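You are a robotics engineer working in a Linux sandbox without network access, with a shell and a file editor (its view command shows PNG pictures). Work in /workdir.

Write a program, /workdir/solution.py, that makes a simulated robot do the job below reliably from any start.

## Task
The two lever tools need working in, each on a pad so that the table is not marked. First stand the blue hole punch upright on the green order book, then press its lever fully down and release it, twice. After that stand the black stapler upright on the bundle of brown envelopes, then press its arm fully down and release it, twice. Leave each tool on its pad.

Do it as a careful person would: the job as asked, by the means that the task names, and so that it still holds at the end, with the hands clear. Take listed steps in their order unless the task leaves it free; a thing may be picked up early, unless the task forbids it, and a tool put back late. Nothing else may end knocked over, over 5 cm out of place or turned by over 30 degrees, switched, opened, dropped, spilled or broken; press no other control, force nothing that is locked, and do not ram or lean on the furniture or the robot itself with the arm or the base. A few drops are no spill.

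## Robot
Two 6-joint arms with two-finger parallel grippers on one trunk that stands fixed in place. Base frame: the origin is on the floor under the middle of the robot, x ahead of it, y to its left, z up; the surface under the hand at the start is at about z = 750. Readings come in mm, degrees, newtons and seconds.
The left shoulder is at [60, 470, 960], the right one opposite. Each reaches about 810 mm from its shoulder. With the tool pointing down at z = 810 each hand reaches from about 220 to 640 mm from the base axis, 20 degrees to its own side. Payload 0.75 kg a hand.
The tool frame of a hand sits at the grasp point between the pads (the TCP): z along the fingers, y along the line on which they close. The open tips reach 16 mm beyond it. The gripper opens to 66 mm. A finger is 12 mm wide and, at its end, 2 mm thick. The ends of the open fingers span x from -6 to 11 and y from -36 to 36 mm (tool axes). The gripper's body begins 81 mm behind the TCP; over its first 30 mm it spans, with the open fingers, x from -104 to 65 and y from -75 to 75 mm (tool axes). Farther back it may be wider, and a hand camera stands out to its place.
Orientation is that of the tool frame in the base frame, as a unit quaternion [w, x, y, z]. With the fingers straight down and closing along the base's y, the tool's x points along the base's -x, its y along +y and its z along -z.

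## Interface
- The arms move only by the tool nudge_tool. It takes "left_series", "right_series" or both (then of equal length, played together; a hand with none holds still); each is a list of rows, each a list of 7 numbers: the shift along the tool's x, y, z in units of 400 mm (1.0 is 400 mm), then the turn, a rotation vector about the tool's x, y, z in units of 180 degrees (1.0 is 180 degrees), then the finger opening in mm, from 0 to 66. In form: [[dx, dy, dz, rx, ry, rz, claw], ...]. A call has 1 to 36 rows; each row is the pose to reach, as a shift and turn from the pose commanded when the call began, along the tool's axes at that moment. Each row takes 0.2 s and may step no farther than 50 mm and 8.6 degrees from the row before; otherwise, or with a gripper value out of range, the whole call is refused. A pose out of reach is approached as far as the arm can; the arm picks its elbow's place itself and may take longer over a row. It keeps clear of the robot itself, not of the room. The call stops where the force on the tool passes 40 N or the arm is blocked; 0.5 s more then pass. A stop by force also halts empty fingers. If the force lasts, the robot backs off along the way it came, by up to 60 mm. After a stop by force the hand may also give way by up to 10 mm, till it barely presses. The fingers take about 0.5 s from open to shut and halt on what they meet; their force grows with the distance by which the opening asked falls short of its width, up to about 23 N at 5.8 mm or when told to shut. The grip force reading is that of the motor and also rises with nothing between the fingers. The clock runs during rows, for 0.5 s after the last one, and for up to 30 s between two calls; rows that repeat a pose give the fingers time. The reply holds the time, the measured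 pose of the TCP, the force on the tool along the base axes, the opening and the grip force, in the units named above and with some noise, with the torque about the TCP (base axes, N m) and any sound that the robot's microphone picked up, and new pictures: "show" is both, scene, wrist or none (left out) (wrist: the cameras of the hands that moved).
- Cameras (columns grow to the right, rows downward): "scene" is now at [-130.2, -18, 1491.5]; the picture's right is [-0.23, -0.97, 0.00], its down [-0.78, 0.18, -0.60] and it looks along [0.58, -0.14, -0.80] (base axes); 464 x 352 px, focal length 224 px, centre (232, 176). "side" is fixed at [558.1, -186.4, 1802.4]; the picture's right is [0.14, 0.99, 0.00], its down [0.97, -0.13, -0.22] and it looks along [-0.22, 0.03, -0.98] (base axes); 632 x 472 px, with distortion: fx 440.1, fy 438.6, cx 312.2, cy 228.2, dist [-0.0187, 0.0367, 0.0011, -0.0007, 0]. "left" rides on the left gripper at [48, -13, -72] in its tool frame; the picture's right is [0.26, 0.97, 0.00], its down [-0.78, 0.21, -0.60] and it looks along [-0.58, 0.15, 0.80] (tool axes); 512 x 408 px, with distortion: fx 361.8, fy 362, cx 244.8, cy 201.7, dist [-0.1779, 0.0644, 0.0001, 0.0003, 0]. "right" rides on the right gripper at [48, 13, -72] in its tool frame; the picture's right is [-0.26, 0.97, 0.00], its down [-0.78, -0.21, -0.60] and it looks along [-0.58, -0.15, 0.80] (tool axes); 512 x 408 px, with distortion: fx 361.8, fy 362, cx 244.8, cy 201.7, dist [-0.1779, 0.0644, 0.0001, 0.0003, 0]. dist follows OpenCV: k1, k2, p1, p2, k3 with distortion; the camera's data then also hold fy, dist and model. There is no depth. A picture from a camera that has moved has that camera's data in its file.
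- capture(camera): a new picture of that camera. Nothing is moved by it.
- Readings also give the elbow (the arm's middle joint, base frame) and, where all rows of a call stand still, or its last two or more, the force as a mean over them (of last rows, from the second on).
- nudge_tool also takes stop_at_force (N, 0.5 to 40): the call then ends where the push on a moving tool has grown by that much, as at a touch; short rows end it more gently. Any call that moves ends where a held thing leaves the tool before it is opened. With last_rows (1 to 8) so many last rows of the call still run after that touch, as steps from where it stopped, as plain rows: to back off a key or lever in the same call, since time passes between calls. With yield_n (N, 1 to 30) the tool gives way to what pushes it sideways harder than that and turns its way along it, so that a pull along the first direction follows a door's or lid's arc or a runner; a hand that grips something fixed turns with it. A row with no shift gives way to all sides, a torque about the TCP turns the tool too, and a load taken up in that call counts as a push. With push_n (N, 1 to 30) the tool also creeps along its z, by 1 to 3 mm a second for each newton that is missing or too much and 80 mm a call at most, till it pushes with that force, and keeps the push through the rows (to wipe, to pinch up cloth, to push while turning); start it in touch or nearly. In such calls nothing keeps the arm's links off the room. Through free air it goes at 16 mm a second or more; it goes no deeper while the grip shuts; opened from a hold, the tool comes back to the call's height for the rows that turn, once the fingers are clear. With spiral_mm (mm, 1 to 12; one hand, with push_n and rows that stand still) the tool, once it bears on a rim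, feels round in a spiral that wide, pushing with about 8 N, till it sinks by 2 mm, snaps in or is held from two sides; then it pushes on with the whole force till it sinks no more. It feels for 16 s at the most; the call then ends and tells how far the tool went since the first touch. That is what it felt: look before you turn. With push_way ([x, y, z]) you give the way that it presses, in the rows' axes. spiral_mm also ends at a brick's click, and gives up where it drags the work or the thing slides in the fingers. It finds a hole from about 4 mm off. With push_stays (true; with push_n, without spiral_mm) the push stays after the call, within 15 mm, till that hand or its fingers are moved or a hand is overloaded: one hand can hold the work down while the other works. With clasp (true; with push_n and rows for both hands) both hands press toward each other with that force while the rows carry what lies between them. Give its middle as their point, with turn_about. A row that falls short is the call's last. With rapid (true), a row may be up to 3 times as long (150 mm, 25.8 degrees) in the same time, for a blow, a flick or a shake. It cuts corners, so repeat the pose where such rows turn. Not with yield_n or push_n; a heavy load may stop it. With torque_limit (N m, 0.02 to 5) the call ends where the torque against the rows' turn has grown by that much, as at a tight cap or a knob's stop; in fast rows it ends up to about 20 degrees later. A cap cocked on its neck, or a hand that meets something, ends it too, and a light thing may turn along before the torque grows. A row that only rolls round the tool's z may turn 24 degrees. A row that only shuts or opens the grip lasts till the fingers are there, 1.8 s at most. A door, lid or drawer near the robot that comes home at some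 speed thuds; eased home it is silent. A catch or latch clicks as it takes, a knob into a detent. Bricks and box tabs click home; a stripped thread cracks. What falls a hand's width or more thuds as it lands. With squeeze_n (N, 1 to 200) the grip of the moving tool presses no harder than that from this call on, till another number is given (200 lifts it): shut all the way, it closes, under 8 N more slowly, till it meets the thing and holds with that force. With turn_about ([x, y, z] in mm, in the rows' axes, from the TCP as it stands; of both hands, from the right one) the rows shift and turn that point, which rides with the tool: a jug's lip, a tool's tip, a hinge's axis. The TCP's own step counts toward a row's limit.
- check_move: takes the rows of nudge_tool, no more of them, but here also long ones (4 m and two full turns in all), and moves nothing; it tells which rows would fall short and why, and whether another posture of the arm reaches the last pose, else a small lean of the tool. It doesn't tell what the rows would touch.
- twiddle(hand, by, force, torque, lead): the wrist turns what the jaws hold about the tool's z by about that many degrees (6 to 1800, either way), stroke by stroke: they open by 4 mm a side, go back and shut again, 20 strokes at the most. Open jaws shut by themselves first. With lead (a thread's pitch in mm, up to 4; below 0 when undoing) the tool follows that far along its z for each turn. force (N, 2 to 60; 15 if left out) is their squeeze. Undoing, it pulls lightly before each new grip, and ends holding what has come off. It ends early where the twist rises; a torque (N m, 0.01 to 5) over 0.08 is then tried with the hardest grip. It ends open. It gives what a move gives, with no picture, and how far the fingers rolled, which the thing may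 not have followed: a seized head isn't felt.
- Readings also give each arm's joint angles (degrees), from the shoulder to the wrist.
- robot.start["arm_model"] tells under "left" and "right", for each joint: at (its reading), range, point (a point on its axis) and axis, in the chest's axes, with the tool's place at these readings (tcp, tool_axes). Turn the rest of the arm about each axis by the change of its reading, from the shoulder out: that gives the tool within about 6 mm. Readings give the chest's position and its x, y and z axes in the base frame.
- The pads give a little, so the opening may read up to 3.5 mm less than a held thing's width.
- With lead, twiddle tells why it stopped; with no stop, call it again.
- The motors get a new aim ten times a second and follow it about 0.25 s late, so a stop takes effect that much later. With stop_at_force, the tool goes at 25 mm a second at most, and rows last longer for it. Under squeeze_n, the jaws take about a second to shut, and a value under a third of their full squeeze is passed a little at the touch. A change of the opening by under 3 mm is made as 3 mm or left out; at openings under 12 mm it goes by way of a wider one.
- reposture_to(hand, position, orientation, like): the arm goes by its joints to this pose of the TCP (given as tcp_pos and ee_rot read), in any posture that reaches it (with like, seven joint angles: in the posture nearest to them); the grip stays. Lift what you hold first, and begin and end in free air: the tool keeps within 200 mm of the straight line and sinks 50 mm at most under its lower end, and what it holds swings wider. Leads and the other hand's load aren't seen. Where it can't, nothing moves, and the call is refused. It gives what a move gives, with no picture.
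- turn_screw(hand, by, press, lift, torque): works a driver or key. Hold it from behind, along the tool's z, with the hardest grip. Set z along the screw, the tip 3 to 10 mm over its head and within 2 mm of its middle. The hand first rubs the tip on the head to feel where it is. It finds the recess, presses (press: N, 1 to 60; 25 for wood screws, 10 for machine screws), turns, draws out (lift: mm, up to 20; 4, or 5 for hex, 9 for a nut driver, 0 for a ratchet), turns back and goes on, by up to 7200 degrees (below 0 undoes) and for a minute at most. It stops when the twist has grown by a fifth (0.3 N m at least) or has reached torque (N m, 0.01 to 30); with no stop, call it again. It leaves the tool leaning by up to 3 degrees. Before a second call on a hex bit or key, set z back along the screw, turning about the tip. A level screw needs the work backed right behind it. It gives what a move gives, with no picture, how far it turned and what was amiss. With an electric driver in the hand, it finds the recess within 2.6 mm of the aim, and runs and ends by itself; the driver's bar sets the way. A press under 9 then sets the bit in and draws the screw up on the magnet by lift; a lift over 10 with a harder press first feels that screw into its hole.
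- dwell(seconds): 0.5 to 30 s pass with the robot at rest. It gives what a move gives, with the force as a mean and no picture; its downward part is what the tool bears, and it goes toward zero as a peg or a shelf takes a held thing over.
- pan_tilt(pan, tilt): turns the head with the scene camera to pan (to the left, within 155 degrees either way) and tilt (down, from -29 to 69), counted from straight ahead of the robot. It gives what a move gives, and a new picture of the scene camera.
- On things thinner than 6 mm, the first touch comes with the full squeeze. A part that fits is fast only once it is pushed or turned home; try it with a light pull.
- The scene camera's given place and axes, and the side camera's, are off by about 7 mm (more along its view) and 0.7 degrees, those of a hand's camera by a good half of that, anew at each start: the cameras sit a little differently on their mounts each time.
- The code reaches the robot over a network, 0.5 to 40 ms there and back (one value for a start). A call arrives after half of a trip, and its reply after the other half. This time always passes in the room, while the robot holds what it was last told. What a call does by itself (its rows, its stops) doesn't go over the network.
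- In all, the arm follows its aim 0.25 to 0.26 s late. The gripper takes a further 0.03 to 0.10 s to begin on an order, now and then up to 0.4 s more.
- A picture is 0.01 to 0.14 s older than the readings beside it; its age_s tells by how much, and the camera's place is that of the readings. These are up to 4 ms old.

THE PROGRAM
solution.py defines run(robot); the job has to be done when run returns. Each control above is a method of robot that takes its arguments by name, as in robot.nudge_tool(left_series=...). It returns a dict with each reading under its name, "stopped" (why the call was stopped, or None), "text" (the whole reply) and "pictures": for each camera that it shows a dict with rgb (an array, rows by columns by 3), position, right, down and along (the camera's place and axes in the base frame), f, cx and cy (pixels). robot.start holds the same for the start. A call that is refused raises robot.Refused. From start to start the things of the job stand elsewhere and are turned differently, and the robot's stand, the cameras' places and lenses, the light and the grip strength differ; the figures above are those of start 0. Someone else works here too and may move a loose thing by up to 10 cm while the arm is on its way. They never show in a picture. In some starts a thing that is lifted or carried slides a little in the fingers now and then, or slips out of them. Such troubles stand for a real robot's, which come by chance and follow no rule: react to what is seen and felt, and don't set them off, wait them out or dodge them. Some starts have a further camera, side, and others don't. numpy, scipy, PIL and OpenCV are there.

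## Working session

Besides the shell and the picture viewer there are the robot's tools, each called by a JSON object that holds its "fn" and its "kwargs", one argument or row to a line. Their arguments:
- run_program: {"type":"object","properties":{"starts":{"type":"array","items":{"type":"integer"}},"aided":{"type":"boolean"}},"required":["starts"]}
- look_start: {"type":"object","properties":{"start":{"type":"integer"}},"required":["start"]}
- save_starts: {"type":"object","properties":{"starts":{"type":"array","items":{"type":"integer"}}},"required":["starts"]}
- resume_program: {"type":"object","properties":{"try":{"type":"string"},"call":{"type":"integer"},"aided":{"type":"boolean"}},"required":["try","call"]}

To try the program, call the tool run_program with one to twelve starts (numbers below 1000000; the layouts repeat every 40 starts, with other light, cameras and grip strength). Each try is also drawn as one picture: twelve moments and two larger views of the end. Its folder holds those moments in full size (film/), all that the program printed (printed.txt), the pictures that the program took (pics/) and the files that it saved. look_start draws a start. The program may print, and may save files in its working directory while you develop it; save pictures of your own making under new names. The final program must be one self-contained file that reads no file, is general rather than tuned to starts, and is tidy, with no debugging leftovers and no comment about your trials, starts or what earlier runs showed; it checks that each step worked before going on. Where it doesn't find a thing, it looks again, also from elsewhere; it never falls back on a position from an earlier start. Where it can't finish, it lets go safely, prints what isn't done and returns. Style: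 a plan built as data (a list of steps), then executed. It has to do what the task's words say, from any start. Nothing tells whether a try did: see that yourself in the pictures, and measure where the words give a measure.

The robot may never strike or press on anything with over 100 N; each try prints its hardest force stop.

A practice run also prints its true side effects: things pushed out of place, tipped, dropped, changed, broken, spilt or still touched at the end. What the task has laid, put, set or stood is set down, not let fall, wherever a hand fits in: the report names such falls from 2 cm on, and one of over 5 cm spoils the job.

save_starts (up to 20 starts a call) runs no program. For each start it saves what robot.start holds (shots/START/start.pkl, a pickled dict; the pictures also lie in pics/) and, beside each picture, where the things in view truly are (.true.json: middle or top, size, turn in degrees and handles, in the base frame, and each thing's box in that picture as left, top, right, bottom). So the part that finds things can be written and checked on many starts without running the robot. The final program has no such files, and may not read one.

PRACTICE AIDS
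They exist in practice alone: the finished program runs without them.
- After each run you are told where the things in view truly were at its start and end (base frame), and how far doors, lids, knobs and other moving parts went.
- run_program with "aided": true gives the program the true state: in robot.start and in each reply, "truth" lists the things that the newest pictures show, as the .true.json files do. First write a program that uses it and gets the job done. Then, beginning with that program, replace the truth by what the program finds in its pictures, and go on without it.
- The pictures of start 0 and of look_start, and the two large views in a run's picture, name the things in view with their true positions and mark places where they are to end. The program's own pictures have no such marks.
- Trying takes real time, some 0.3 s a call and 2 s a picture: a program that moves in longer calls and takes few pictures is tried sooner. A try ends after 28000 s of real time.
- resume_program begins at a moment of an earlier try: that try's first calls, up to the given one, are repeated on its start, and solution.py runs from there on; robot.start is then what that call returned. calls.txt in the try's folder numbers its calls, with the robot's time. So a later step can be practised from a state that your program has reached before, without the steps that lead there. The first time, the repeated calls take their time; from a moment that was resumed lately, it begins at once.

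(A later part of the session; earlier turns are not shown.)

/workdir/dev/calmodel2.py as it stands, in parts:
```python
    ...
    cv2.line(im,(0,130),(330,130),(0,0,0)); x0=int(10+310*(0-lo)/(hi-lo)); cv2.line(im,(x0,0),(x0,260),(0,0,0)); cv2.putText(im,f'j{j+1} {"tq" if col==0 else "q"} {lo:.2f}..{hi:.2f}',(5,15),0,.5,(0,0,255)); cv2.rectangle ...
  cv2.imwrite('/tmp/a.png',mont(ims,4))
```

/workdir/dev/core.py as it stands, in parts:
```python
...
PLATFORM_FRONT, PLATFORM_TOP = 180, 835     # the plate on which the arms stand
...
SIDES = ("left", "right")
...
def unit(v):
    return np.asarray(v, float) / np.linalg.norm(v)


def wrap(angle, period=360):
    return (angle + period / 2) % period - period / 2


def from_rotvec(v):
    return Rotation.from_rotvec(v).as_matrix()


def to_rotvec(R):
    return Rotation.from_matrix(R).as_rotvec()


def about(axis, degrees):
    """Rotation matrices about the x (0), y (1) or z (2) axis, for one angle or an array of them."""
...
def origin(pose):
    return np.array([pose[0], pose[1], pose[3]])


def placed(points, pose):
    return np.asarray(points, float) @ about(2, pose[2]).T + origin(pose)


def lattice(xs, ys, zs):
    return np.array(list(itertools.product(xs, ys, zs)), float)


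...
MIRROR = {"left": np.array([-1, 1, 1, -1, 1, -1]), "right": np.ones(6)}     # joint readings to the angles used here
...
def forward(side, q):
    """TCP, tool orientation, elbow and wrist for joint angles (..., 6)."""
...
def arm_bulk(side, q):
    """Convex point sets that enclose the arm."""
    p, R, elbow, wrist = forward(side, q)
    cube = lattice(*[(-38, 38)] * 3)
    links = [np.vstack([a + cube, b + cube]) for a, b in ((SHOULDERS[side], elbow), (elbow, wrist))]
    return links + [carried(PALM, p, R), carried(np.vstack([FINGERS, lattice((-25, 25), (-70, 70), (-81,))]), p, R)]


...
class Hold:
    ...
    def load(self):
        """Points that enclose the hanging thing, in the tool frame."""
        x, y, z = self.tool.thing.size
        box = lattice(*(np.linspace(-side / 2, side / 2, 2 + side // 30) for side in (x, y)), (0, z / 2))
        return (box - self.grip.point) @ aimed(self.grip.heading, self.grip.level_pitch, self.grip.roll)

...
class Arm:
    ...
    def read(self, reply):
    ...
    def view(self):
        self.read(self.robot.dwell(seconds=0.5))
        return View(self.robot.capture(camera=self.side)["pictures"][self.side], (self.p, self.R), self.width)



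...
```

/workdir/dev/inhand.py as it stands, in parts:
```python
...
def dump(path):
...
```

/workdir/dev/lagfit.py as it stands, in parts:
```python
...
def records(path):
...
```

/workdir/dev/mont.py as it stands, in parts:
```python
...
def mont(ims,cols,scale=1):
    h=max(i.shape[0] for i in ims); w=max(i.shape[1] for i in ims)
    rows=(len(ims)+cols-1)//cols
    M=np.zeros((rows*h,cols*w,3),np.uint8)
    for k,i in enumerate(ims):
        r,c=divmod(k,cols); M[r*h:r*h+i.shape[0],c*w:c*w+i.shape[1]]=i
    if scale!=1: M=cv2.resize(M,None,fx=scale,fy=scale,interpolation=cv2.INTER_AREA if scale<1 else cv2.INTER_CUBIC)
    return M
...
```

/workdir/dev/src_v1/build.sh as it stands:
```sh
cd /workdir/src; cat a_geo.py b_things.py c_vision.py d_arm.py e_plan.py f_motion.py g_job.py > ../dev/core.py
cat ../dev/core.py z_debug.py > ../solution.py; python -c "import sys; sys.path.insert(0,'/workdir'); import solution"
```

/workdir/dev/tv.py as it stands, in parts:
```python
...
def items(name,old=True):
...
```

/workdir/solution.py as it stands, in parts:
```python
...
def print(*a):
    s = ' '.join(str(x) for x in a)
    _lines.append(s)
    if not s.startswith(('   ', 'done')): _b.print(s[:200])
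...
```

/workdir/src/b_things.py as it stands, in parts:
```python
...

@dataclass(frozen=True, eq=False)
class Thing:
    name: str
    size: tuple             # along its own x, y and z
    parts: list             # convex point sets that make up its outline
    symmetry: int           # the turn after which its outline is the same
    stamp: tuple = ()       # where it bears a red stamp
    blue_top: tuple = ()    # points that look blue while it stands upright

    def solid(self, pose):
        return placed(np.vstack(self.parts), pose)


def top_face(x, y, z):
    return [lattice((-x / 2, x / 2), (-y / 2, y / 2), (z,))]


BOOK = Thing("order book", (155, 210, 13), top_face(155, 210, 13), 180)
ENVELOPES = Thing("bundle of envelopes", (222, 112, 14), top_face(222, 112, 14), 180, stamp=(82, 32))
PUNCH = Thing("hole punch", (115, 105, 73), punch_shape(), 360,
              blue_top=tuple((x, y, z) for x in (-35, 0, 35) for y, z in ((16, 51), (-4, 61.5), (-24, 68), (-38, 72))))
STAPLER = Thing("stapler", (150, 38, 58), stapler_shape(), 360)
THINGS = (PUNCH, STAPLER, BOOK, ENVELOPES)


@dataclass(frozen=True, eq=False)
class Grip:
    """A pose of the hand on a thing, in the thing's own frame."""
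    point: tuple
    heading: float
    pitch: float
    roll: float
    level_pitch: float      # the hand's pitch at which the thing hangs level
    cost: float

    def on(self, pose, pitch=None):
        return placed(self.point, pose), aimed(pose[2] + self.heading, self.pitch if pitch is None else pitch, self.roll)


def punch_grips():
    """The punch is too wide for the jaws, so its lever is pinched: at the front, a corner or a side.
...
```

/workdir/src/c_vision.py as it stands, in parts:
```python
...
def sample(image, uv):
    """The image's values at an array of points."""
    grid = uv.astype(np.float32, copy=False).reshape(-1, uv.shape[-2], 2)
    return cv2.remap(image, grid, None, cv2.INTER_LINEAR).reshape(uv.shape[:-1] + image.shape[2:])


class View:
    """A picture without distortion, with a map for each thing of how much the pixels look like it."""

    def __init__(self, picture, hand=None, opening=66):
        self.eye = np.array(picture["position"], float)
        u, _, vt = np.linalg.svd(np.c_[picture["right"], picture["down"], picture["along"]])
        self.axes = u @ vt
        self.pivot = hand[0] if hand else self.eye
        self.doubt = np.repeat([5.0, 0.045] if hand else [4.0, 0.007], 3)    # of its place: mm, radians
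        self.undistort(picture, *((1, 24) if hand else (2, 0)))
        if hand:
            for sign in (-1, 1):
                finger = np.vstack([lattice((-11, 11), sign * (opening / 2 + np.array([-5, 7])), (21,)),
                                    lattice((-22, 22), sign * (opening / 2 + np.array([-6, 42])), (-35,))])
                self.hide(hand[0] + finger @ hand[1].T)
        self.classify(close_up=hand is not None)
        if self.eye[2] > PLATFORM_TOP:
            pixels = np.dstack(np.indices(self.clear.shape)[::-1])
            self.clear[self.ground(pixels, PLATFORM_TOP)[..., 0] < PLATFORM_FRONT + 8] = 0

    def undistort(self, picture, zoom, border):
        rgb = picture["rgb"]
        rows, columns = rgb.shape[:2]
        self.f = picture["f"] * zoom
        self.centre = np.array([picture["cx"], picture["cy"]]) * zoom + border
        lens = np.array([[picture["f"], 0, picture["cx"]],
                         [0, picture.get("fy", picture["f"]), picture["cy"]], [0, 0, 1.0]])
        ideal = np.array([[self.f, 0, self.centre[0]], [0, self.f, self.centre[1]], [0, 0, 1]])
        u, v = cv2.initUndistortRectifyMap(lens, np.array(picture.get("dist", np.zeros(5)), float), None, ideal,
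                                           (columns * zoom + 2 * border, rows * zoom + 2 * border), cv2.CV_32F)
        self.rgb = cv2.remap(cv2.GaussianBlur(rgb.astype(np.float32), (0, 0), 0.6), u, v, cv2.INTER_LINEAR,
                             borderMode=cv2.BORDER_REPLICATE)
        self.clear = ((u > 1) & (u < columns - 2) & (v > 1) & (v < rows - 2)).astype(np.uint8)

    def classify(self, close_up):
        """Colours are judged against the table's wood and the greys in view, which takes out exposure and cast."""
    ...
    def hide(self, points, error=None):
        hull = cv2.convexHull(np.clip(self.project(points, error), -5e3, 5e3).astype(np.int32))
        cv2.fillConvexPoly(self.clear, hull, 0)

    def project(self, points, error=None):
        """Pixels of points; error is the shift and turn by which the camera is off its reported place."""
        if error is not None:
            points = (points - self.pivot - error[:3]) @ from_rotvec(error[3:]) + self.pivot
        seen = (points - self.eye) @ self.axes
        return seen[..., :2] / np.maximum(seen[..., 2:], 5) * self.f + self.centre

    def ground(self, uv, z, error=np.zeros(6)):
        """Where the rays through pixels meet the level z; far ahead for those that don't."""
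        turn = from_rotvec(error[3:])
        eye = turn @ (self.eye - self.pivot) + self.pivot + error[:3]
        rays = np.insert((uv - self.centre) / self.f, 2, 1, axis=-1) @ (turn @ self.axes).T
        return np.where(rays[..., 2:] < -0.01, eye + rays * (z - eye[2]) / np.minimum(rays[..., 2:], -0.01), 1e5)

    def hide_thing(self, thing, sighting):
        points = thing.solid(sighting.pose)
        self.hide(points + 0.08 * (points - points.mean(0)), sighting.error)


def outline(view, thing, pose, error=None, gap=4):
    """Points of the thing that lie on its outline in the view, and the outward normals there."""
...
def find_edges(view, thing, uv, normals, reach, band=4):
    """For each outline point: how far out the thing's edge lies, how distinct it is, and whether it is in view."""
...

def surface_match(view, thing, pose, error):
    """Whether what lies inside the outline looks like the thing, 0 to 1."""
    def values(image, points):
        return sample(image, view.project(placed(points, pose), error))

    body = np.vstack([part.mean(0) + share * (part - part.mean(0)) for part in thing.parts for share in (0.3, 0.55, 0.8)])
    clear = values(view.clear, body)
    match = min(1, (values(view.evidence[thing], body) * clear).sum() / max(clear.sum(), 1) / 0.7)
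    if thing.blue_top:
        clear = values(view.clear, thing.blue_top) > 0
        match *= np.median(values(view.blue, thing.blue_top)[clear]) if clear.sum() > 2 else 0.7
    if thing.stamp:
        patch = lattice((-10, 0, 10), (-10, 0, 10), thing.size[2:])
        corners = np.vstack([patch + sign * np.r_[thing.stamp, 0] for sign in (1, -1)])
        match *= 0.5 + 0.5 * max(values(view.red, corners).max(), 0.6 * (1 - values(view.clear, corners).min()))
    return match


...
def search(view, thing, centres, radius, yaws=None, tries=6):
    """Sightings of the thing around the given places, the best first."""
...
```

```bash
cd /workdir; cp -r src dev/src_v2; cp dev/core.py dev/core_v2.py; cp solution.py dev/solution_v2.py
python - <<'E'
import re
p='/workdir/src/c_vision.py'; s=open(p).read()
old=s[s.index('    def __init__(self, picture, hand=None, opening=66):'):s.index('    def undistort')]
new='''    def __init__(self, picture, camera, arm=None):
        self.eye, self.axes, self.doubt = camera.eye, camera.axes, camera.doubt
        self.camera = camera
        self.undistort(picture, *((1, 24) if arm else (2, 0)))
        if arm:
            for sign in (-1, 1):
                finger = np.vstack([lattice((-11, 11), sign * (arm.width / 2 + np.array([-5, 7])), (21,)),
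                                    lattice((-22, 22), sign * (arm.width / 2 + np.array([-6, 42])), (-35,))])
                self.hide(arm.p + finger @ arm.R.T)
        self.classify(close_up=arm is not None)
        if self.eye[2] > PLATFORM_TOP:
            pixels = np.dstack(np.indices(self.clear.shape)[::-1])
            self.clear[self.ground(pixels, PLATFORM_TOP)[..., 0] < PLATFORM_FRONT + 8] = 0

'''
s=s.replace(old,new)
old=s[s.index('    def project(self, points, error=None):'):s.index('    def hide_thing')]
new='''    def project(self, points, error=None):
        """Pixels of points; error is the shift and turn by which the camera is off its assumed place."""
        if error is None:
            seen = (points - self.eye) @ self.axes
        else:
            seen = (points - self.eye - error[:3]) @ (from_rotvec(error[3:]) @ self.axes)
        return seen[..., :2] / np.maximum(seen[..., 2:], 5) * self.f + self.centre

    def ground(self, uv, z):
        """Where the rays through pixels meet the level z; far ahead for those that don't."""
        rays = np.insert((uv - self.centre) / self.f, 2, 1, axis=-1) @ self.axes.T
        reach = (z - self.eye[2]) / np.minimum(rays[..., 2:], -0.01)
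        return np.where(rays[..., 2:] < -0.01, self.eye + rays * reach, 1e5)

'''
s=s.replace(old,new)
old=s[s.index('@dataclass\nclass Sighting'):s.index('def surface_match')]
new='''@dataclass
class Sighting:
    pose: np.ndarray
    match: float            # how well the outline lies on distinct edges, 0 to 1
    seen: float             # the share of the outline that is in view
    error: np.ndarray       # of the camera's place
    reading: np.ndarray     # x, y, yaw and the camera's error as the edges alone have them
    spread: np.ndarray      # the covariance of that


def fit(view, thing, pose):
    """Pull the thing's outline onto the edges in the view, correcting the camera's place along with it."""
    z, prior = pose[3], np.r_[pose[:3], np.zeros(6)]
    slack = np.diag(1 / np.repeat([200, 60, 200, 0.5], [2, 1, 3, 3]) ** 2)
    stiffness = slack.copy()
    stiffness[3:, 3:] = np.linalg.inv(view.doubt)
    state = prior.copy()
    for reach in (16, 12, 8, 6, 4, 4):
        points, normals = outline(view, thing, np.r_[state[:3], z], state[3:])

        def pixels(s):
            return view.project(placed(points, np.r_[s[:3], z]), s[3:])

        uv = pixels(state)
        offset, weight, seen = find_edges(view, thing, uv, normals, reach)
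        slope = np.stack([((pixels(state + nudge) - uv) * normals).sum(1) / nudge.sum()
                          for nudge in np.diag([0.1] * 6 + [1e-3] * 3)], 1)
        scale, miss = reach / 4, offset
        for leniency in (3, 1, 1, 1, 1):
            w = weight / (1 + (miss / (scale * leniency)) ** 2) / (2 * scale) ** 2
            firmness = slope.T @ (slope * w[:, None])
            change = np.linalg.solve(firmness + stiffness, slope.T @ (w * offset) - stiffness @ (state - prior))
            miss = offset - slope @ change
        state = state + change
    pose, error = np.r_[state[:2], wrap(state[2]), z], state[3:]
    spread = np.linalg.inv(firmness + slack)
    reading = np.r_[pose[:3], error] + spread @ slope.T @ (w * miss)
    if len(thing.parts) > 1:
        weight = weight * sample(view.backdrop, pixels(state) + 7 * normals)
    match = (weight * np.exp(-0.5 * (miss / 2) ** 2)).sum() / max(seen.sum(), 0.6 * len(seen))
    match = match * surface_match(view, thing, pose, error) - 0.005 * error @ stiffness[3:, 3:] @ error
    return Sighting(pose, match, seen.mean(), error, reading, spread)


'''
s=s.replace(old,new)
open(p,'w').write(s)
E
cat > src/d2_scene.py <<'E'


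# ---------------------------------------------------------------- keeping track

@dataclass
class Camera:
    """A camera's place as well as it is known."""
    eye: np.ndarray
    axes: np.ndarray
    slope: np.ndarray       # how its shift and turn depend on the robot's faults
    allowed: np.ndarray     # the shift and turn that have been allowed for
    doubt: np.ndarray       # the covariance of what may be left


class Scene:
    """Where the things are, and how the robot is off its readings: both are solved from all sightings together.

    The robot's faults are the shift and turn of each camera on its mount and the offsets of the arms' joints.
    """
    FAULTS = {"scene": slice(0, 6), "left": slice(6, 18), "right": slice(18, 30)}
    USUAL = np.r_[4, 4, 6, [0.008] * 3, np.tile([2.5, 2.5, 4, 0.005, 0.005, 0.005, 1, 0.5, 0.6, 2.7, 1.5, 2.5], 2)]
    JITTER = np.diag(np.r_[1, 1, 0.5, [1] * 3, [0.003] * 3] ** 2)     # of a sighting's reading, beyond its spread
    CREEP = np.array([1, 1, 0.5])       # of a thing that seems to stay put between two sightings

    def __init__(self):
        self.poses = {}
        self.faults, self.covariance = np.zeros(len(self.USUAL)), np.diag(self.USUAL ** 2)
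        self.records = []               # camera, sighting, and the number of the thing's previous one
        self.latest = {}                # the number of the last sighting of each thing that has been left alone since

    def joint_offsets(self, side):
        return self.faults[self.FAULTS[side]][6:]

    def camera(self, name, picture, q=None):
        """The camera that took a picture; q holds the joint readings of the arm that bears it."""
        u, _, vt = np.linalg.svd(np.c_[picture["right"], picture["down"], picture["along"]])

        def place(faults):
            own = faults[self.FAULTS[name]]
            eye, axes = picture["position"] + u @ vt @ own[:3], u @ vt @ from_rotvec(own[3:6])
            if q is None:
                return eye, axes
            (p0, p1), (R0, R1), _, _ = forward(name, np.array([q, q + own[6:]]))
            return p1 + R1 @ R0.T @ (eye - p0), R1 @ R0.T @ axes

        eye, axes = place(self.faults)
        nudged = [place(self.faults + nudge) for nudge in 1e-4 * np.eye(len(self.faults))]
        slope = np.array([np.r_[e - eye, to_rotvec(a @ axes.T)] for e, a in nudged]).T / 1e-4
        return Camera(eye, axes, slope, slope @ self.faults, slope @ self.covariance @ slope.T + 4 * self.JITTER[3:, 3:])

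    def assume(self, thing, pose):
        """Take a thing to be at a pose where it hasn't been sighted; None if its place is unknown."""
        self.latest.pop(thing, None)
        self.poses.pop(thing, None)
        if pose is not None:
            self.poses[thing] = pose

    def learn(self, view, thing, sighting):
        self.records.append((thing, view.camera, sighting, self.latest.get(thing)))
        self.latest[thing] = len(self.records) - 1
        count = len(self.faults)
        unknowns = np.eye(count + 3 * len(self.records))        # the faults, then a correction to each sighted pose
        faults, corrections = unknowns[:count], unknowns[count:].reshape(len(self.records), 3, -1)
        equations = []
        for correction, (seen, camera, now, previous) in zip(corrections, self.records):
            whiten = np.linalg.inv(np.linalg.cholesky(INFL * now.spread + self.JITTER))
            equations.append((whiten @ np.vstack([correction, camera.slope @ faults]),
                              whiten @ (now.reading - np.r_[now.pose[:3], -camera.allowed])))
            if previous is not None:
                gap = (self.records[previous][2].pose - now.pose)[:3]
                gap[2] = wrap(gap[2], seen.symmetry)
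                if math.hypot(*gap[:2]) < 70 and abs(gap[2]) < 15:
                    equations.append(((correction - corrections[previous]) / self.CREEP[:, None], gap / self.CREEP))
        solution, self.covariance = robust_solution(equations, (faults / self.USUAL[:, None], np.zeros(count)))
        self.faults, self.covariance = solution[:count], self.covariance[:count, :count]
        for seen, number in self.latest.items():
            self.poses[seen] = self.records[number][2].pose + np.r_[corrections[number] @ solution, 0]


def robust_solution(equations, certain):
    """Least squares over groups of equations (rows, values), in which a group that disagrees loses its say."""
    weights = np.ones(len(equations))
    for tolerance in (16, 8, 4, 4, 4, 4):
        rows, values = (np.concatenate([certain[k]] + [w * group[k] for w, group in zip(weights, equations)])
                        for k in (0, 1))
        covariance = np.linalg.inv(rows.T @ rows)
        solution = covariance @ rows.T @ values
        weights = np.array([1 / (1 + ((a @ solution - b) ** 2).sum() / (tolerance * len(b))) for a, b in equations])
    return solution, covariance
INFL = 16
E
sed -i 's/d_arm.py e_plan.py/d_arm.py d2_scene.py e_plan.py/' src/build.sh
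cd src; cat a_geo.py b_things.py c_vision.py d_arm.py d2_scene.py e_plan.py > ../dev/core3.py; cd ../dev
python - <<'E'
import pickle
L=pickle.load(open('../runs/013_start19/log.pkl','rb'))
print([k for k in L[123][2]], L[123][2].get('heard'))
E
cat > replay.py <<'E'
# replay the pictures of aided runs through the Scene; truth only seeds the search and scores
import sys,pickle,glob,types; sys.path.insert(0,'/workdir/dev')
from core3 import *
import core3
from kin import from_quat
from mont import mont
import multiprocessing as mp
np.set_printoptions(suppress=True,linewidth=200,precision=1)
ZC={PUNCH:19,STAPLER:16,BOOK:6,ENVELOPES:7}; BY={t.name:t for t in THINGS}
def truepose(T,th):
    t=T[th.name]; z=t['centre'][2]-ZC[th]
    return np.array([*t['centre'][:2],t['yaw'],750. if z<756 else 750.+(13 if th is PUNCH else 14)])
def qof(last,s): return np.delete(last[s+'_joint angles'],2)*MIRROR[s]
def mkview(sc,cam,last,pic):
    if cam=='scene':
        v=View(pic,sc.camera(cam,pic))
        for s in SIDES:
            for solid in arm_bulk(s,qof(last,s)+sc.joint_offsets(s)): v.hide(solid)
        return v
    q=qof(last,cam); p,R,_,_=forward(cam,q+sc.joint_offsets(cam))
    return View(pic,sc.camera(cam,pic,q),types.SimpleNamespace(p=p,R=R,width=last[cam+'_gripper_width']))
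def events(d):
    L=pickle.load(open(f'../runs/{d}/log.pkl','rb')); last=None; op={s:66 for s in SIDES}
    for i,(n,kw,r) in enumerate(L):
        if isinstance(r,str): continue
        if 'clock' in r: last=r
        if i and r.get('pictures') and r.get('truth'):
            cam=list(r['pictures'])[0]; yield 'pic',i,cam,last,r['pictures'][cam],{t['name']:t for t in r['truth']}
        for s in SIDES:
            if s+'_series' in kw:
                o=kw[s+'_series'][-1][6]
                if o==0 and op[s]>0 and last[s+'_gripper_width']>3: yield 'grip',i,s,last,None,None
                if o>30 and op[s]==0 and 3<prevw[s]: yield 'drop',i,s,prev,None,None
                op[s]=o
        if 'clock' in r: prev=r; prevw={s:r[s+'_gripper_width'] for s in SIDES}
def one(d):
    cv2.setNumThreads(1)
    sc=Scene(); out=[]; TT={}; recs=[]
    for kind,i,cam,last,pic,T in events(d):
        if kind!='pic':
            out.append((kind,i,cam,qof(last,cam),len(recs),{t.name:truepose(TT,t) for t in THINGS if t.name in TT})); continue
        TT.update({k:t for k,t in T.items() if k in BY and (t.get('tilt') or 0)<2 and t['centre'][2]<784})
        if cam=='scene' and any(3<last[s+'_gripper_width']<45 for s in SIDES): continue
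        v=mkview(sc,cam,last,pic); found=[]
        for th in THINGS:
            if th.name not in T or (T[th.name].get('tilt') or 0)>1: continue
            pose=truepose(T,th); uv=v.project(origin(pose))
            if cam!='scene' and (not(0<uv[0]<560 and 0<uv[1]<456) or np.linalg.norm(origin(pose)-v.eye)>600 or (origin(pose)-v.eye)@v.axes[:,2]<50): continue
            S=[s for s in search(v,th,[origin(pose)],40,yaws=[pose[2]],tries=1) if abs(wrap(s.pose[2]-pose[2],th.symmetry))<15 and math.dist(s.pose[:2],pose[:2])<60]
            if S: 
                s=S[0]; ok=s.match>.35 and s.seen>.4
                out.append(('see',i,cam,th.name,s.match,s.seen,s.pose-pose,np.linalg.norm(origin(pose)-v.eye)))
                if ok:
                    v.hide_thing(th,s); sc.learn(v,th,s); recs.append((th.name,v.camera,s,pose,cam))
    return d,out,recs
if __name__=='__main__':
    ds=sorted(d.split('/')[-1] for a in sys.argv[1:] for d in glob.glob(f'../runs/{a}*'))
    with mp.Pool(2) as P: R=P.map(one,ds)
    pickle.dump(R,open('replay.pkl','wb'))
E
export OMP_NUM_THREADS=1 OPENBLAS_NUM_THREADS=1; time python replay.py 011 012 013
cat > score.py <<'E'
from replay import *
R=pickle.load(open('replay.pkl','rb'))
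def reference(recs):
    eq=[]
    for name,cam,s,pose,_ in recs:
        wh=np.linalg.inv(np.linalg.cholesky(16*s.spread+Scene.JITTER)); tp=pose[:3].copy(); tp[2]=s.pose[2]+wrap(tp[2]-s.pose[2],BY[name].symmetry)
        eq.append((wh[:,3:]@cam.slope,wh@(s.reading-np.r_[tp,-cam.allowed])))
    return robust_solution(eq,(np.diag(1/Scene.USUAL),np.zeros(30)))[0]
def evaluate(show=False):
    E={'grip':[],'drop':[]}; F=[]
    for d,out,recs in R:
        ref=reference(recs); F.append(ref); sc=Scene(); k=0
        for ev in out:
            if ev[0]=='see': continue
            kind,i,side,q,n,TP=ev
            while k<n: sc.learn(types.SimpleNamespace(camera=recs[k][1]),BY[recs[k][0]],recs[k][2]); k+=1
            p1,R1,_,_=forward(side,q+sc.joint_offsets(side)); p0,R0,_,_=forward(side,q+ref[Scene.FAULTS[side]][6:])
            th=min([t for t in ((PUNCH,STAPLER) if kind=='grip' else (BOOK,ENVELOPES)) if t in sc.poses],key=lambda t:math.dist(TP[t.name][:2],p0[:2]))
            rel1=about(2,-wrap(sc.poses[th][2]-TP[th.name][2],th.symmetry))@(p1-origin(sc.poses[th])); rel0=p0-origin(TP[th.name])
            rot=np.degrees(np.linalg.norm(to_rotvec(about(2,-wrap(sc.poses[th][2]-TP[th.name][2],th.symmetry))@R1@R0.T)))
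            pr,Rr,_,_=forward(side,q)
            E[kind].append((np.linalg.norm((rel1-rel0)[:2]),abs(rel1-rel0)[2],rot,np.linalg.norm((pr-p0)[:2]),abs(pr-p0)[2],np.degrees(np.linalg.norm(to_rotvec(Rr@R0.T)))))
            if show and E[kind][-1][0]>8: print(d,kind,i,side,th.name,(rel1-rel0).round(1),rot.round(1),n)
    for k,e in E.items(): print(k,len(e),'[xy z rot | raw] med',np.median(e,0),'p90',np.percentile(e,90,0),'max',np.max(e,0))
    return np.array(F)
if __name__=='__main__':
    F=evaluate(True); np.set_printoptions(precision=3); print(F.mean(0)); print(F.std(0))
E
python score.py
```

```text
['stopped', 'text', 'clock', 'left_tcp_pos', 'left_ee_rot', 'left_force', 'left_ft_torque', 'left_gripper_width', 'left_grasp_force', 'left_joint angles', 'left_elbow', 'right_tcp_pos', 'right_ee_rot', 'right_force', 'right_ft_torque', 'right_gripper_width', 'right_grasp_force', 'right_joint angles', 'right_elbow', "left joints allow a turn about the tool's z of", 'chest position', 'chest axes', 'head pan, tilt', 'heard', 'truth', 'pictures'] thud
011_start10 drop 225 left bundle of envelopes [7.6 6.7 1.5] 1.1 24
011_start12 drop 59 left order book [-14.4  -4.7   9.2] 1.4 8
011_start12 grip 98 left hole punch [-7.4  5.3  7.5] 1.4 12
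011_start12 drop 101 left order book [-10.7   3.9   7.5] 1.8 12
011_start12 grip 144 left hole punch [-6.9  6.3  2.5] 1.4 25
011_start12 drop 158 left order book [-9.2  5.7  2.3] 2.3 25
012_start1 grip 71 right hole punch [-7.4  3.6  3.3] 0.7 13
012_start11 drop 227 left bundle of envelopes [7.9 3.1 1.2] 0.6 30
012_start2 grip 178 left stapler [-7.6 -2.6 -0.8] 2.2 20
012_start4 drop 42 right order book [-8.2 -4.1  2.8] 2.4 9
012_start7 drop 47 right order book [-0.9 -9.1  1.4] 1.0 7
012_start7 grip 73 right hole punch [-8.7  2.3  1.2] 1.1 11
012_start8 drop 43 right order book [10.2 -1.3 -1.5] 1.4 10
013_start14 grip 30 right hole punch [-8.8 -2.8  0.2] 1.9 6
013_start14 drop 191 left bundle of envelopes [ 6.1  7.3 -2.9] 1.1 19
013_start15 drop 64 right order book [-11.8   4.1   4.9] 1.0 8
013_start15 grip 113 right hole punch [-12.5  -1.8   3.6] 0.8 21
013_start15 drop 124 right order book [-9.9  1.3  3.1] 1.2 21
013_start16 drop 144 left order book [ -0.4 -12.2   1.3] 0.5 18
013_start18 drop 102 right order book [ 9.1  0.5 -2.8] 0.5 19
013_start23 grip 196 left stapler [-8.1  2.  -0.3] 0.9 20
013_start24 drop 49 right order book [ -0.7 -15.4   7. ] 0.4 8
grip 77 [xy z rot | raw] med [3.5 1.3 0.8 5.5 2.8 3.3] p90 [ 7.8  3.2  1.6 17.   7.9  7.1] max [12.7  7.5  2.8 30.2 13.3  8.7]
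drop 76 [xy z rot | raw] med [4.8 2.1 0.8 7.8 2.8 3.4] p90 [10.1  4.4  1.8 20.4  7.3  7.9] max [15.4  9.2  2.6 35.2 13.3  8.3]
[ 0.315  0.213 -0.094 -0.     0.001  0.     0.347  0.004 -1.659 -0.001  0.001  0.001 -0.012 -0.09   0.082  0.131 -0.131 -0.07   0.442 -0.346 -1.689  0.     0.    -0.     0.143 -0.014  0.015 -0.394
 -0.03  -0.852]
[1.294 1.736 2.453 0.006 0.005 0.002 1.789 2.28  3.746 0.003 0.002 0.001 0.96  0.193 0.371 2.411 1.084 1.946 2.107 2.049 4.256 0.002 0.003 0.002 0.795 0.259 0.411 2.233 1.217 2.174]
real	0m55.317s
user	1m36.600s
sys	0m3.440s
```

```bash
cd /workdir/dev; cat > overlay.py <<'E'
from score import *
import random
name=sys.argv[1]; th=[t for t in THINGS if name in t.name][0]; random.seed(int(sys.argv[2])); lo,hi=map(float,sys.argv[3:5]); ims=[]
for d,out,recs in random.sample(R,12):
    sc=Scene(); sc.faults=reference(recs); sc.covariance=sc.covariance*.05
    c=[e for e in events(d) if e[0]=='pic' and e[2]!='scene' and th.name in e[5] and not e[5][th.name].get('tilt')]; random.shuffle(c)
    for _,i,cam,last,pic,T in c:
        pose=truepose(T,th); v=mkview(sc,cam,last,pic); dist=np.linalg.norm(origin(pose)-v.eye); uv=v.project(origin(pose))
        if not(lo<dist<hi and 120<uv[0]<440 and 40<uv[1]<400): continue
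        s=fit(v,th,pose); k=2
        im=cv2.resize((255*(v.rgb[...,::-1]/255)**.7).astype(np.uint8),None,fx=k,fy=k,interpolation=cv2.INTER_CUBIC)
        X,n=outline(v,th,s.pose,s.error); U=(v.project(placed(X,s.pose),s.error)+.5)*k-.5
        for u in np.clip(U,-1e4,1e4): cv2.circle(im,(int(round(u[0])),int(round(u[1]))),2,(255,0,255),-1)
        U=np.clip(U,0,im.shape[1::-1]); cc=(U.min(0)+U.max(0))/2; h=int((U.max(0)-U.min(0)).max()/2+15)
        im=cv2.resize(cv2.getRectSubPix(im,(2*h,2*h),(float(cc[0]),float(cc[1]))),(380,380),interpolation=cv2.INTER_AREA)[::-1,::-1].copy()
        e=(s.pose-pose); e[:2]=e[:2]@about(2,pose[2])[:2,:2]
        cv2.putText(im,f'{d[1:3]}_{d[9:]} {i} m{s.match:.2f} {e[0]:.0f},{e[1]:.0f},{wrap(e[2]):.0f}',(3,14),0,.5,(0,255,255),1); ims.append(im); break
cv2.imwrite('/tmp/a.png',mont(ims,4))
E
python overlay.py punch 1 90 280
```

```text
(no output)
```

View /tmp/a.png

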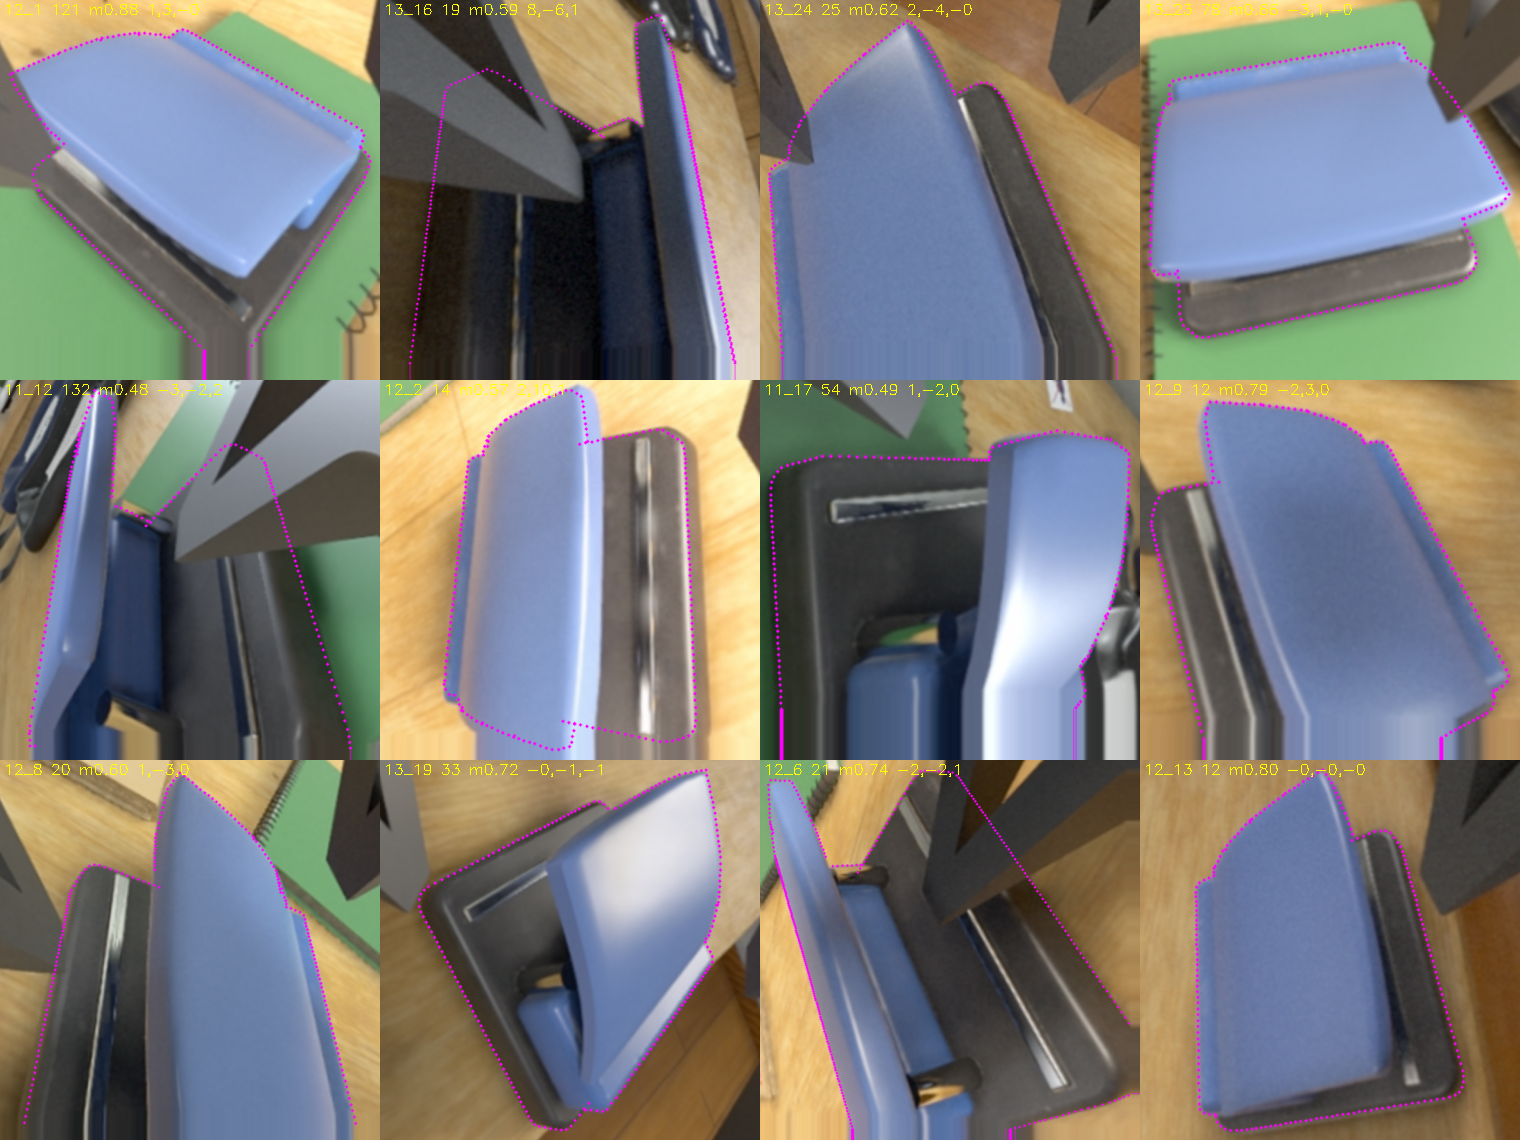

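```bash
cd /workdir/dev; python overlay.py stapler 1 90 340; python -c "
import cv2; cv2.imwrite('/tmp/b.png',cv2.resize(cv2.imread('/tmp/a.png'),None,fx=.8,fy=.8,interpolation=cv2.INTER_AREA))"; python overlay.py book 1 150 380; cp /tmp/a.png /tmp/c.png;  python overlay.py envel 1 150 380; python -c "
import cv2,numpy as np; cv2.imwrite('/tmp/a.png',cv2.resize(np.vstack([cv2.imread('/tmp/c.png')[:760],cv2.imread('/tmp/a.png')[:760]]),None,fx=.85,fy=.85,interpolation=cv2.INTER_AREA))"
```

```text
(no output)
```

View /tmp/b.png

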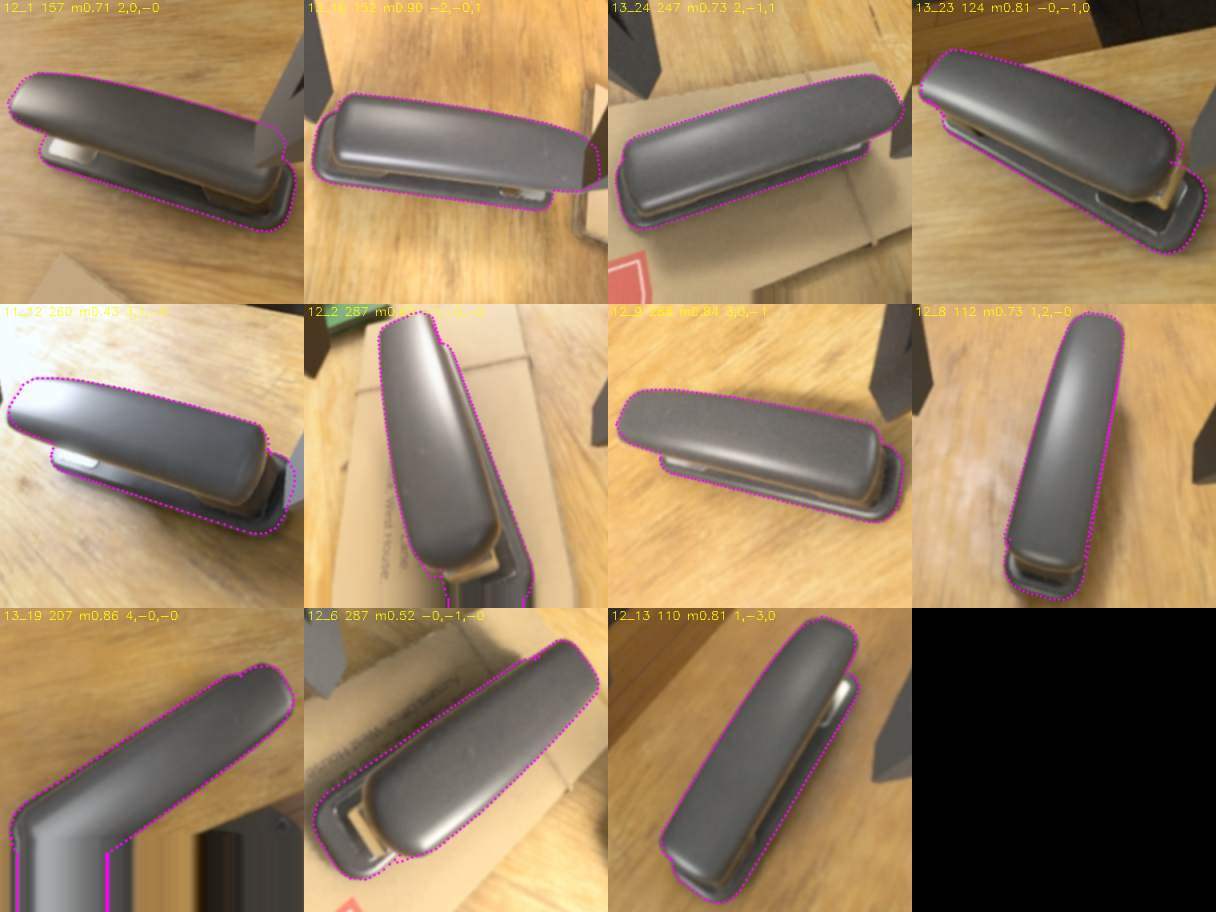

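View /tmp/a.png

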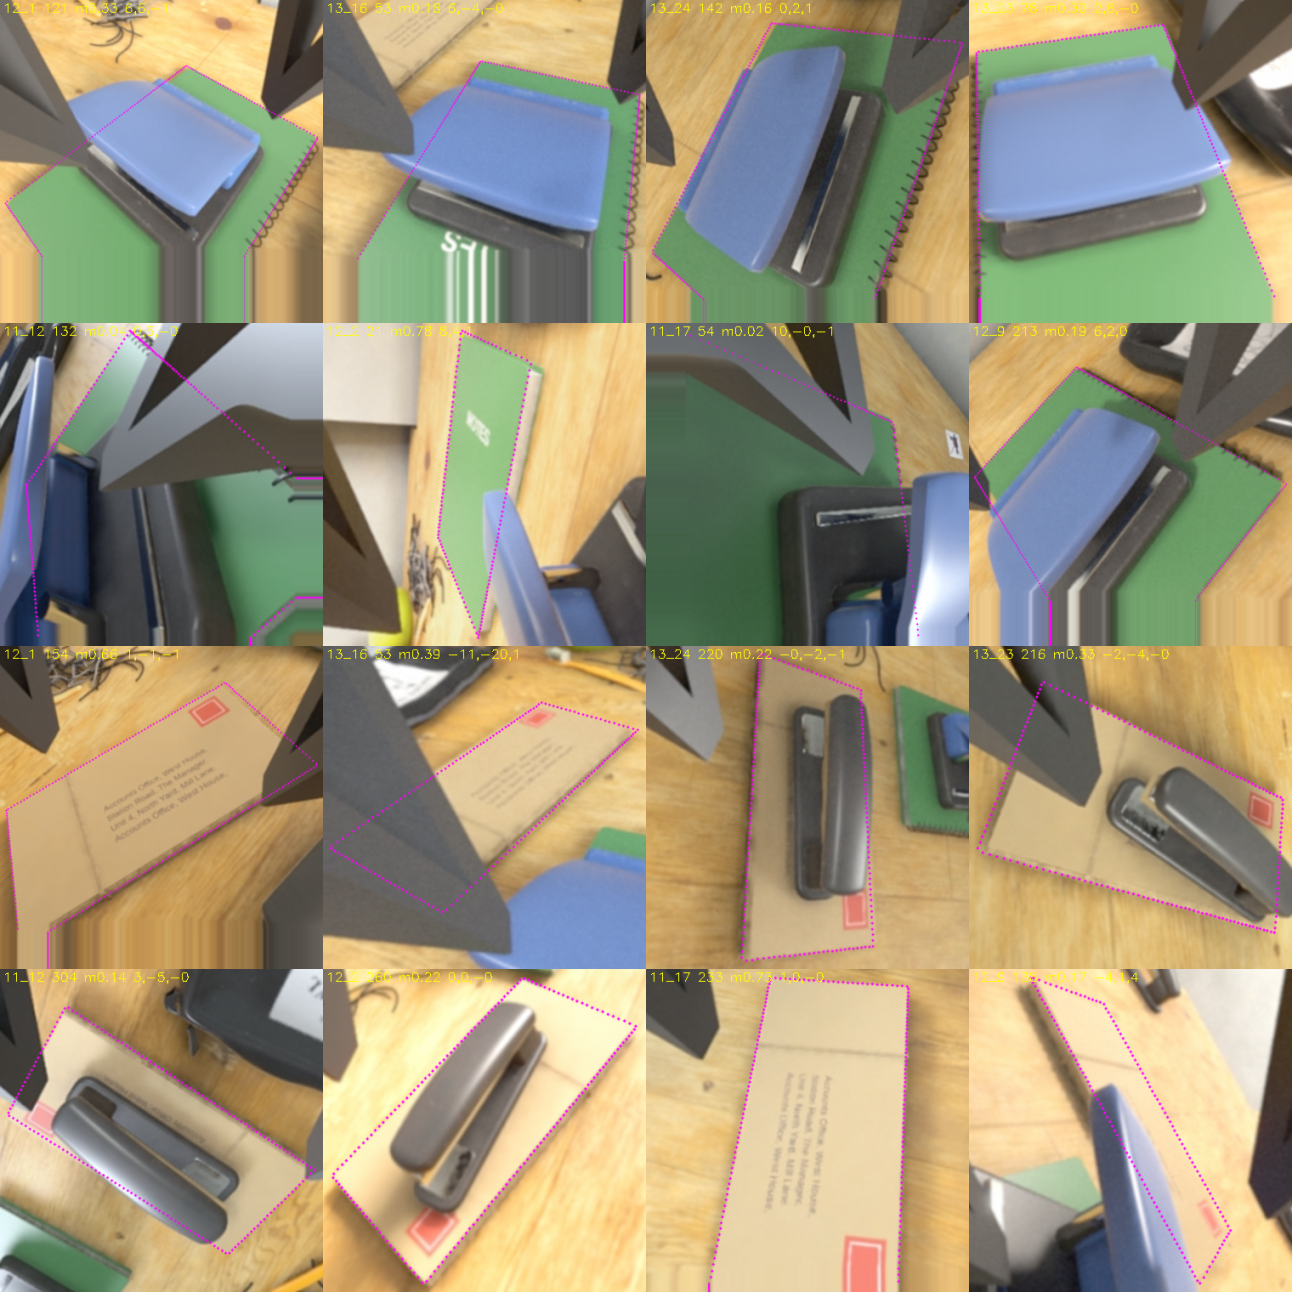

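```bash
cd /workdir/dev; cat > padvar.py <<'E'
from score import *
import dataclasses
def variants(th):
    if th is BOOK: return [(155,210,13,13),(148,210,13,13),(148,210,12,12),(148,210,12,0),(146,208,12,12)]
    return [(222,112,14,14),(220,110,14,14),(220,110,14,0),(220,110,14,7),(222,112,14,0)]
def go(a):
    d,out,recs=a; cv2.setNumThreads(1); res=[]
    sc=Scene(); sc.faults=reference([r for r in recs]); sc.covariance=sc.covariance*.03
    for kind,i,cam,last,pic,T in events(d):
        if kind!='pic' or (cam=='scene' and i>12): continue
        v=None
        for th,tool in ((BOOK,PUNCH),(ENVELOPES,STAPLER)):
            if th.name not in T: continue
            v=v or mkview(sc,cam,last,pic); pose=truepose(T,th); ray=origin(pose)-v.eye; uv=v.project(origin(pose)); dist=np.linalg.norm(ray)
            if cam!='scene' and not(dist<450 and 100<uv[0]<460 and 40<uv[1]<400 and -ray[2]/dist>.6 and ray@v.axes[:,2]>100): continue
            if tool.name in T:
                s=fit(v,tool,truepose(T,tool)); v.hide_thing(tool,s)
            row=[]
            for x,y,z,z0 in variants(th):
                t2=dataclasses.replace(th,parts=[lattice((-x/2,x/2),(-y/2,y/2),sorted({z0,z}))]); v.evidence[t2]=v.evidence[th]
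                s=fit(v,t2,pose); e=(s.pose-pose)[:2]
                row.append([s.match,*(e@about(2,pose[2])[:2,:2]),e@unit(ray[:2]),s.error[:3]@unit(ray)])
            res.append((th.name,cam=='scene',row))
    return res
if __name__=='__main__':
    with mp.Pool(2) as P: A=sum(P.map(go,R),[])
    np.set_printoptions(precision=2)
    for th in (BOOK,ENVELOPES):
      for head in (False,True):
        M=np.array([r for n,h,r in A if n==th.name and h==head]); print(th.name,'head' if head else 'hand',len(M))
        for k,vv in enumerate(variants(th)): print('  ',vv,'med',np.median(M[:,k],0),'sd',M[:,k].std(0),'p10 match',np.percentile(M[:,k,0],10).round(2))
E
export OMP_NUM_THREADS=1 OPENBLAS_NUM_THREADS=1; python padvar.py
```

```text
order book hand 188
   (155, 210, 13, 13) med [ 0.64  2.01  0.1  -0.   -0.48] sd [0.23 3.28 3.7  4.21 1.96] p10 match 0.33
   (148, 210, 13, 13) med [ 0.7   2.05  0.06 -4.09  1.55] sd [0.28 4.09 3.17 2.89 1.2 ] p10 match 0.29
   (148, 210, 12, 12) med [ 0.69  2.04  0.17 -4.21  2.06] sd [0.28 4.26 3.29 2.91 1.33] p10 match 0.3
   (148, 210, 12, 0) med [ 0.7   1.81  0.1  -1.75  1.71] sd [0.27 2.99 2.3  3.1  1.41] p10 match 0.3
   (146, 208, 12, 12) med [ 0.67  1.57  0.82 -6.17  3.59] sd [0.27 5.84 4.6  3.43 1.85] p10 match 0.29
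order book head 28
   (155, 210, 13, 13) med [ 0.84  1.38  0.06 -2.01 -0.15] sd [0.03 3.73 3.25 4.68 0.22] p10 match 0.78
   (148, 210, 13, 13) med [ 0.88  3.23  0.9  -7.75  0.19] sd [0.02 4.59 6.46 4.05 0.21] p10 match 0.84
   (148, 210, 12, 12) med [ 0.88  3.18  0.9  -7.2   0.22] sd [0.02 4.24 6.09 4.01 0.21] p10 match 0.85
   (148, 210, 12, 0) med [ 0.85  1.77 -0.7  10.62 -0.27] sd [0.03 7.24 8.43 3.99 0.21] p10 match 0.82
   (146, 208, 12, 12) med [  0.87   3.24   0.97 -10.6    0.43] sd [0.02 5.95 8.84 4.02 0.22] p10 match 0.84
bundle of envelopes hand 178
   (222, 112, 14, 14) med [ 0.54  0.23 -0.28 -0.5  -0.66] sd [0.18 4.55 2.84 4.69 0.98] p10 match 0.26
   (220, 110, 14, 14) med [ 0.53  0.87 -0.08 -2.73  0.85] sd [0.18 4.67 3.74 4.54 1.03] p10 match 0.25
   (220, 110, 14, 0) med [ 0.53  0.23 -0.24 -0.23  0.56] sd [0.18 4.98 3.21 5.19 1.2 ] p10 match 0.24
   (220, 110, 14, 7) med [ 0.53  0.51 -0.3  -1.6   0.69] sd [0.18 4.29 2.72 4.28 1.07] p10 match 0.25
   (222, 112, 14, 0) med [ 0.53 -0.16 -0.35  2.19 -0.88] sd [0.18 5.57 3.83 5.28 0.88] p10 match 0.24
bundle of envelopes head 28
   (222, 112, 14, 14) med [ 0.58 -0.16  0.31 -2.15  0.14] sd [0.07 2.47 3.07 2.34 0.13] p10 match 0.51
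   (220, 110, 14, 14) med [ 0.57  0.22  1.27 -4.49  0.27] sd [0.07 4.03 4.14 2.6  0.16] p10 match 0.51
   (220, 110, 14, 0) med [ 0.56 -0.   -0.96  8.48  0.01] sd [0.07 6.89 5.61 3.32 0.19] p10 match 0.49
   (220, 110, 14, 7) med [ 0.57  0.23 -0.59  2.75  0.1 ] sd [0.07 2.77 2.62 2.59 0.16] p10 match 0.51
   (222, 112, 14, 0) med [ 0.56  0.57 -1.07 10.27 -0.12] sd [0.07 8.36 6.62 3.29 0.19] p10 match 0.48
```

```bash
cd /workdir/dev; python - <<'E'
import glob,re,numpy as np
np.set_printoptions(suppress=True,linewidth=200,precision=1)
out={'p':[],'s':[]}
for d in sorted(glob.glob('../runs/01[23]_*')):
    rec=[];thud=0;tool='p'
    for l in open(d+'/debug.txt'):
        if l.startswith('done: press the hole punch a second'): tool='s'
        if l.startswith('      press'):
            n=list(map(float,re.findall(r'-?\d+\.?\d*',l))); rec.append((n[2],n[5],n[7]))
        if 'thud' in l and rec: thud+=1
        if l.startswith('   pressed'):
            r=np.array(rec); base=np.median(r[:3,1]); tr=[]
            for th in (2,base+2,base+1.5):
                k=np.where(r[:,1]<th)[0].max(); tr.append(r[k,0]-r[-1,0])
            out[tool].append([thud,*tr,base]); rec=[];thud=0
for k,v in out.items():
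    v=np.array(v); print(k,len(v),'thud',np.bincount(v[:,0].astype(int))); print(np.percentile(v[:,1:],[0,5,50,95,100],axis=0).T)
E
```

```text
p 48 thud [ 1 47]
[[10.8 15.7 19.3 20.9 21.4]
 [11.5 16.4 19.2 21.3 22. ]
 [11.5 16.4 19.4 21.7 23.2]
 [-1.9 -1.4 -0.3  0.8  1.2]]
s 49 thud [ 3 46]
[[ 5.2  7.3 13.3 16.3 19.1]
 [ 6.8  9.7 13.7 17.3 18.1]
 [ 8.4  9.8 14.5 17.8 19.1]
 [-2.4 -1.7 -0.5  0.7  1.3]]
```

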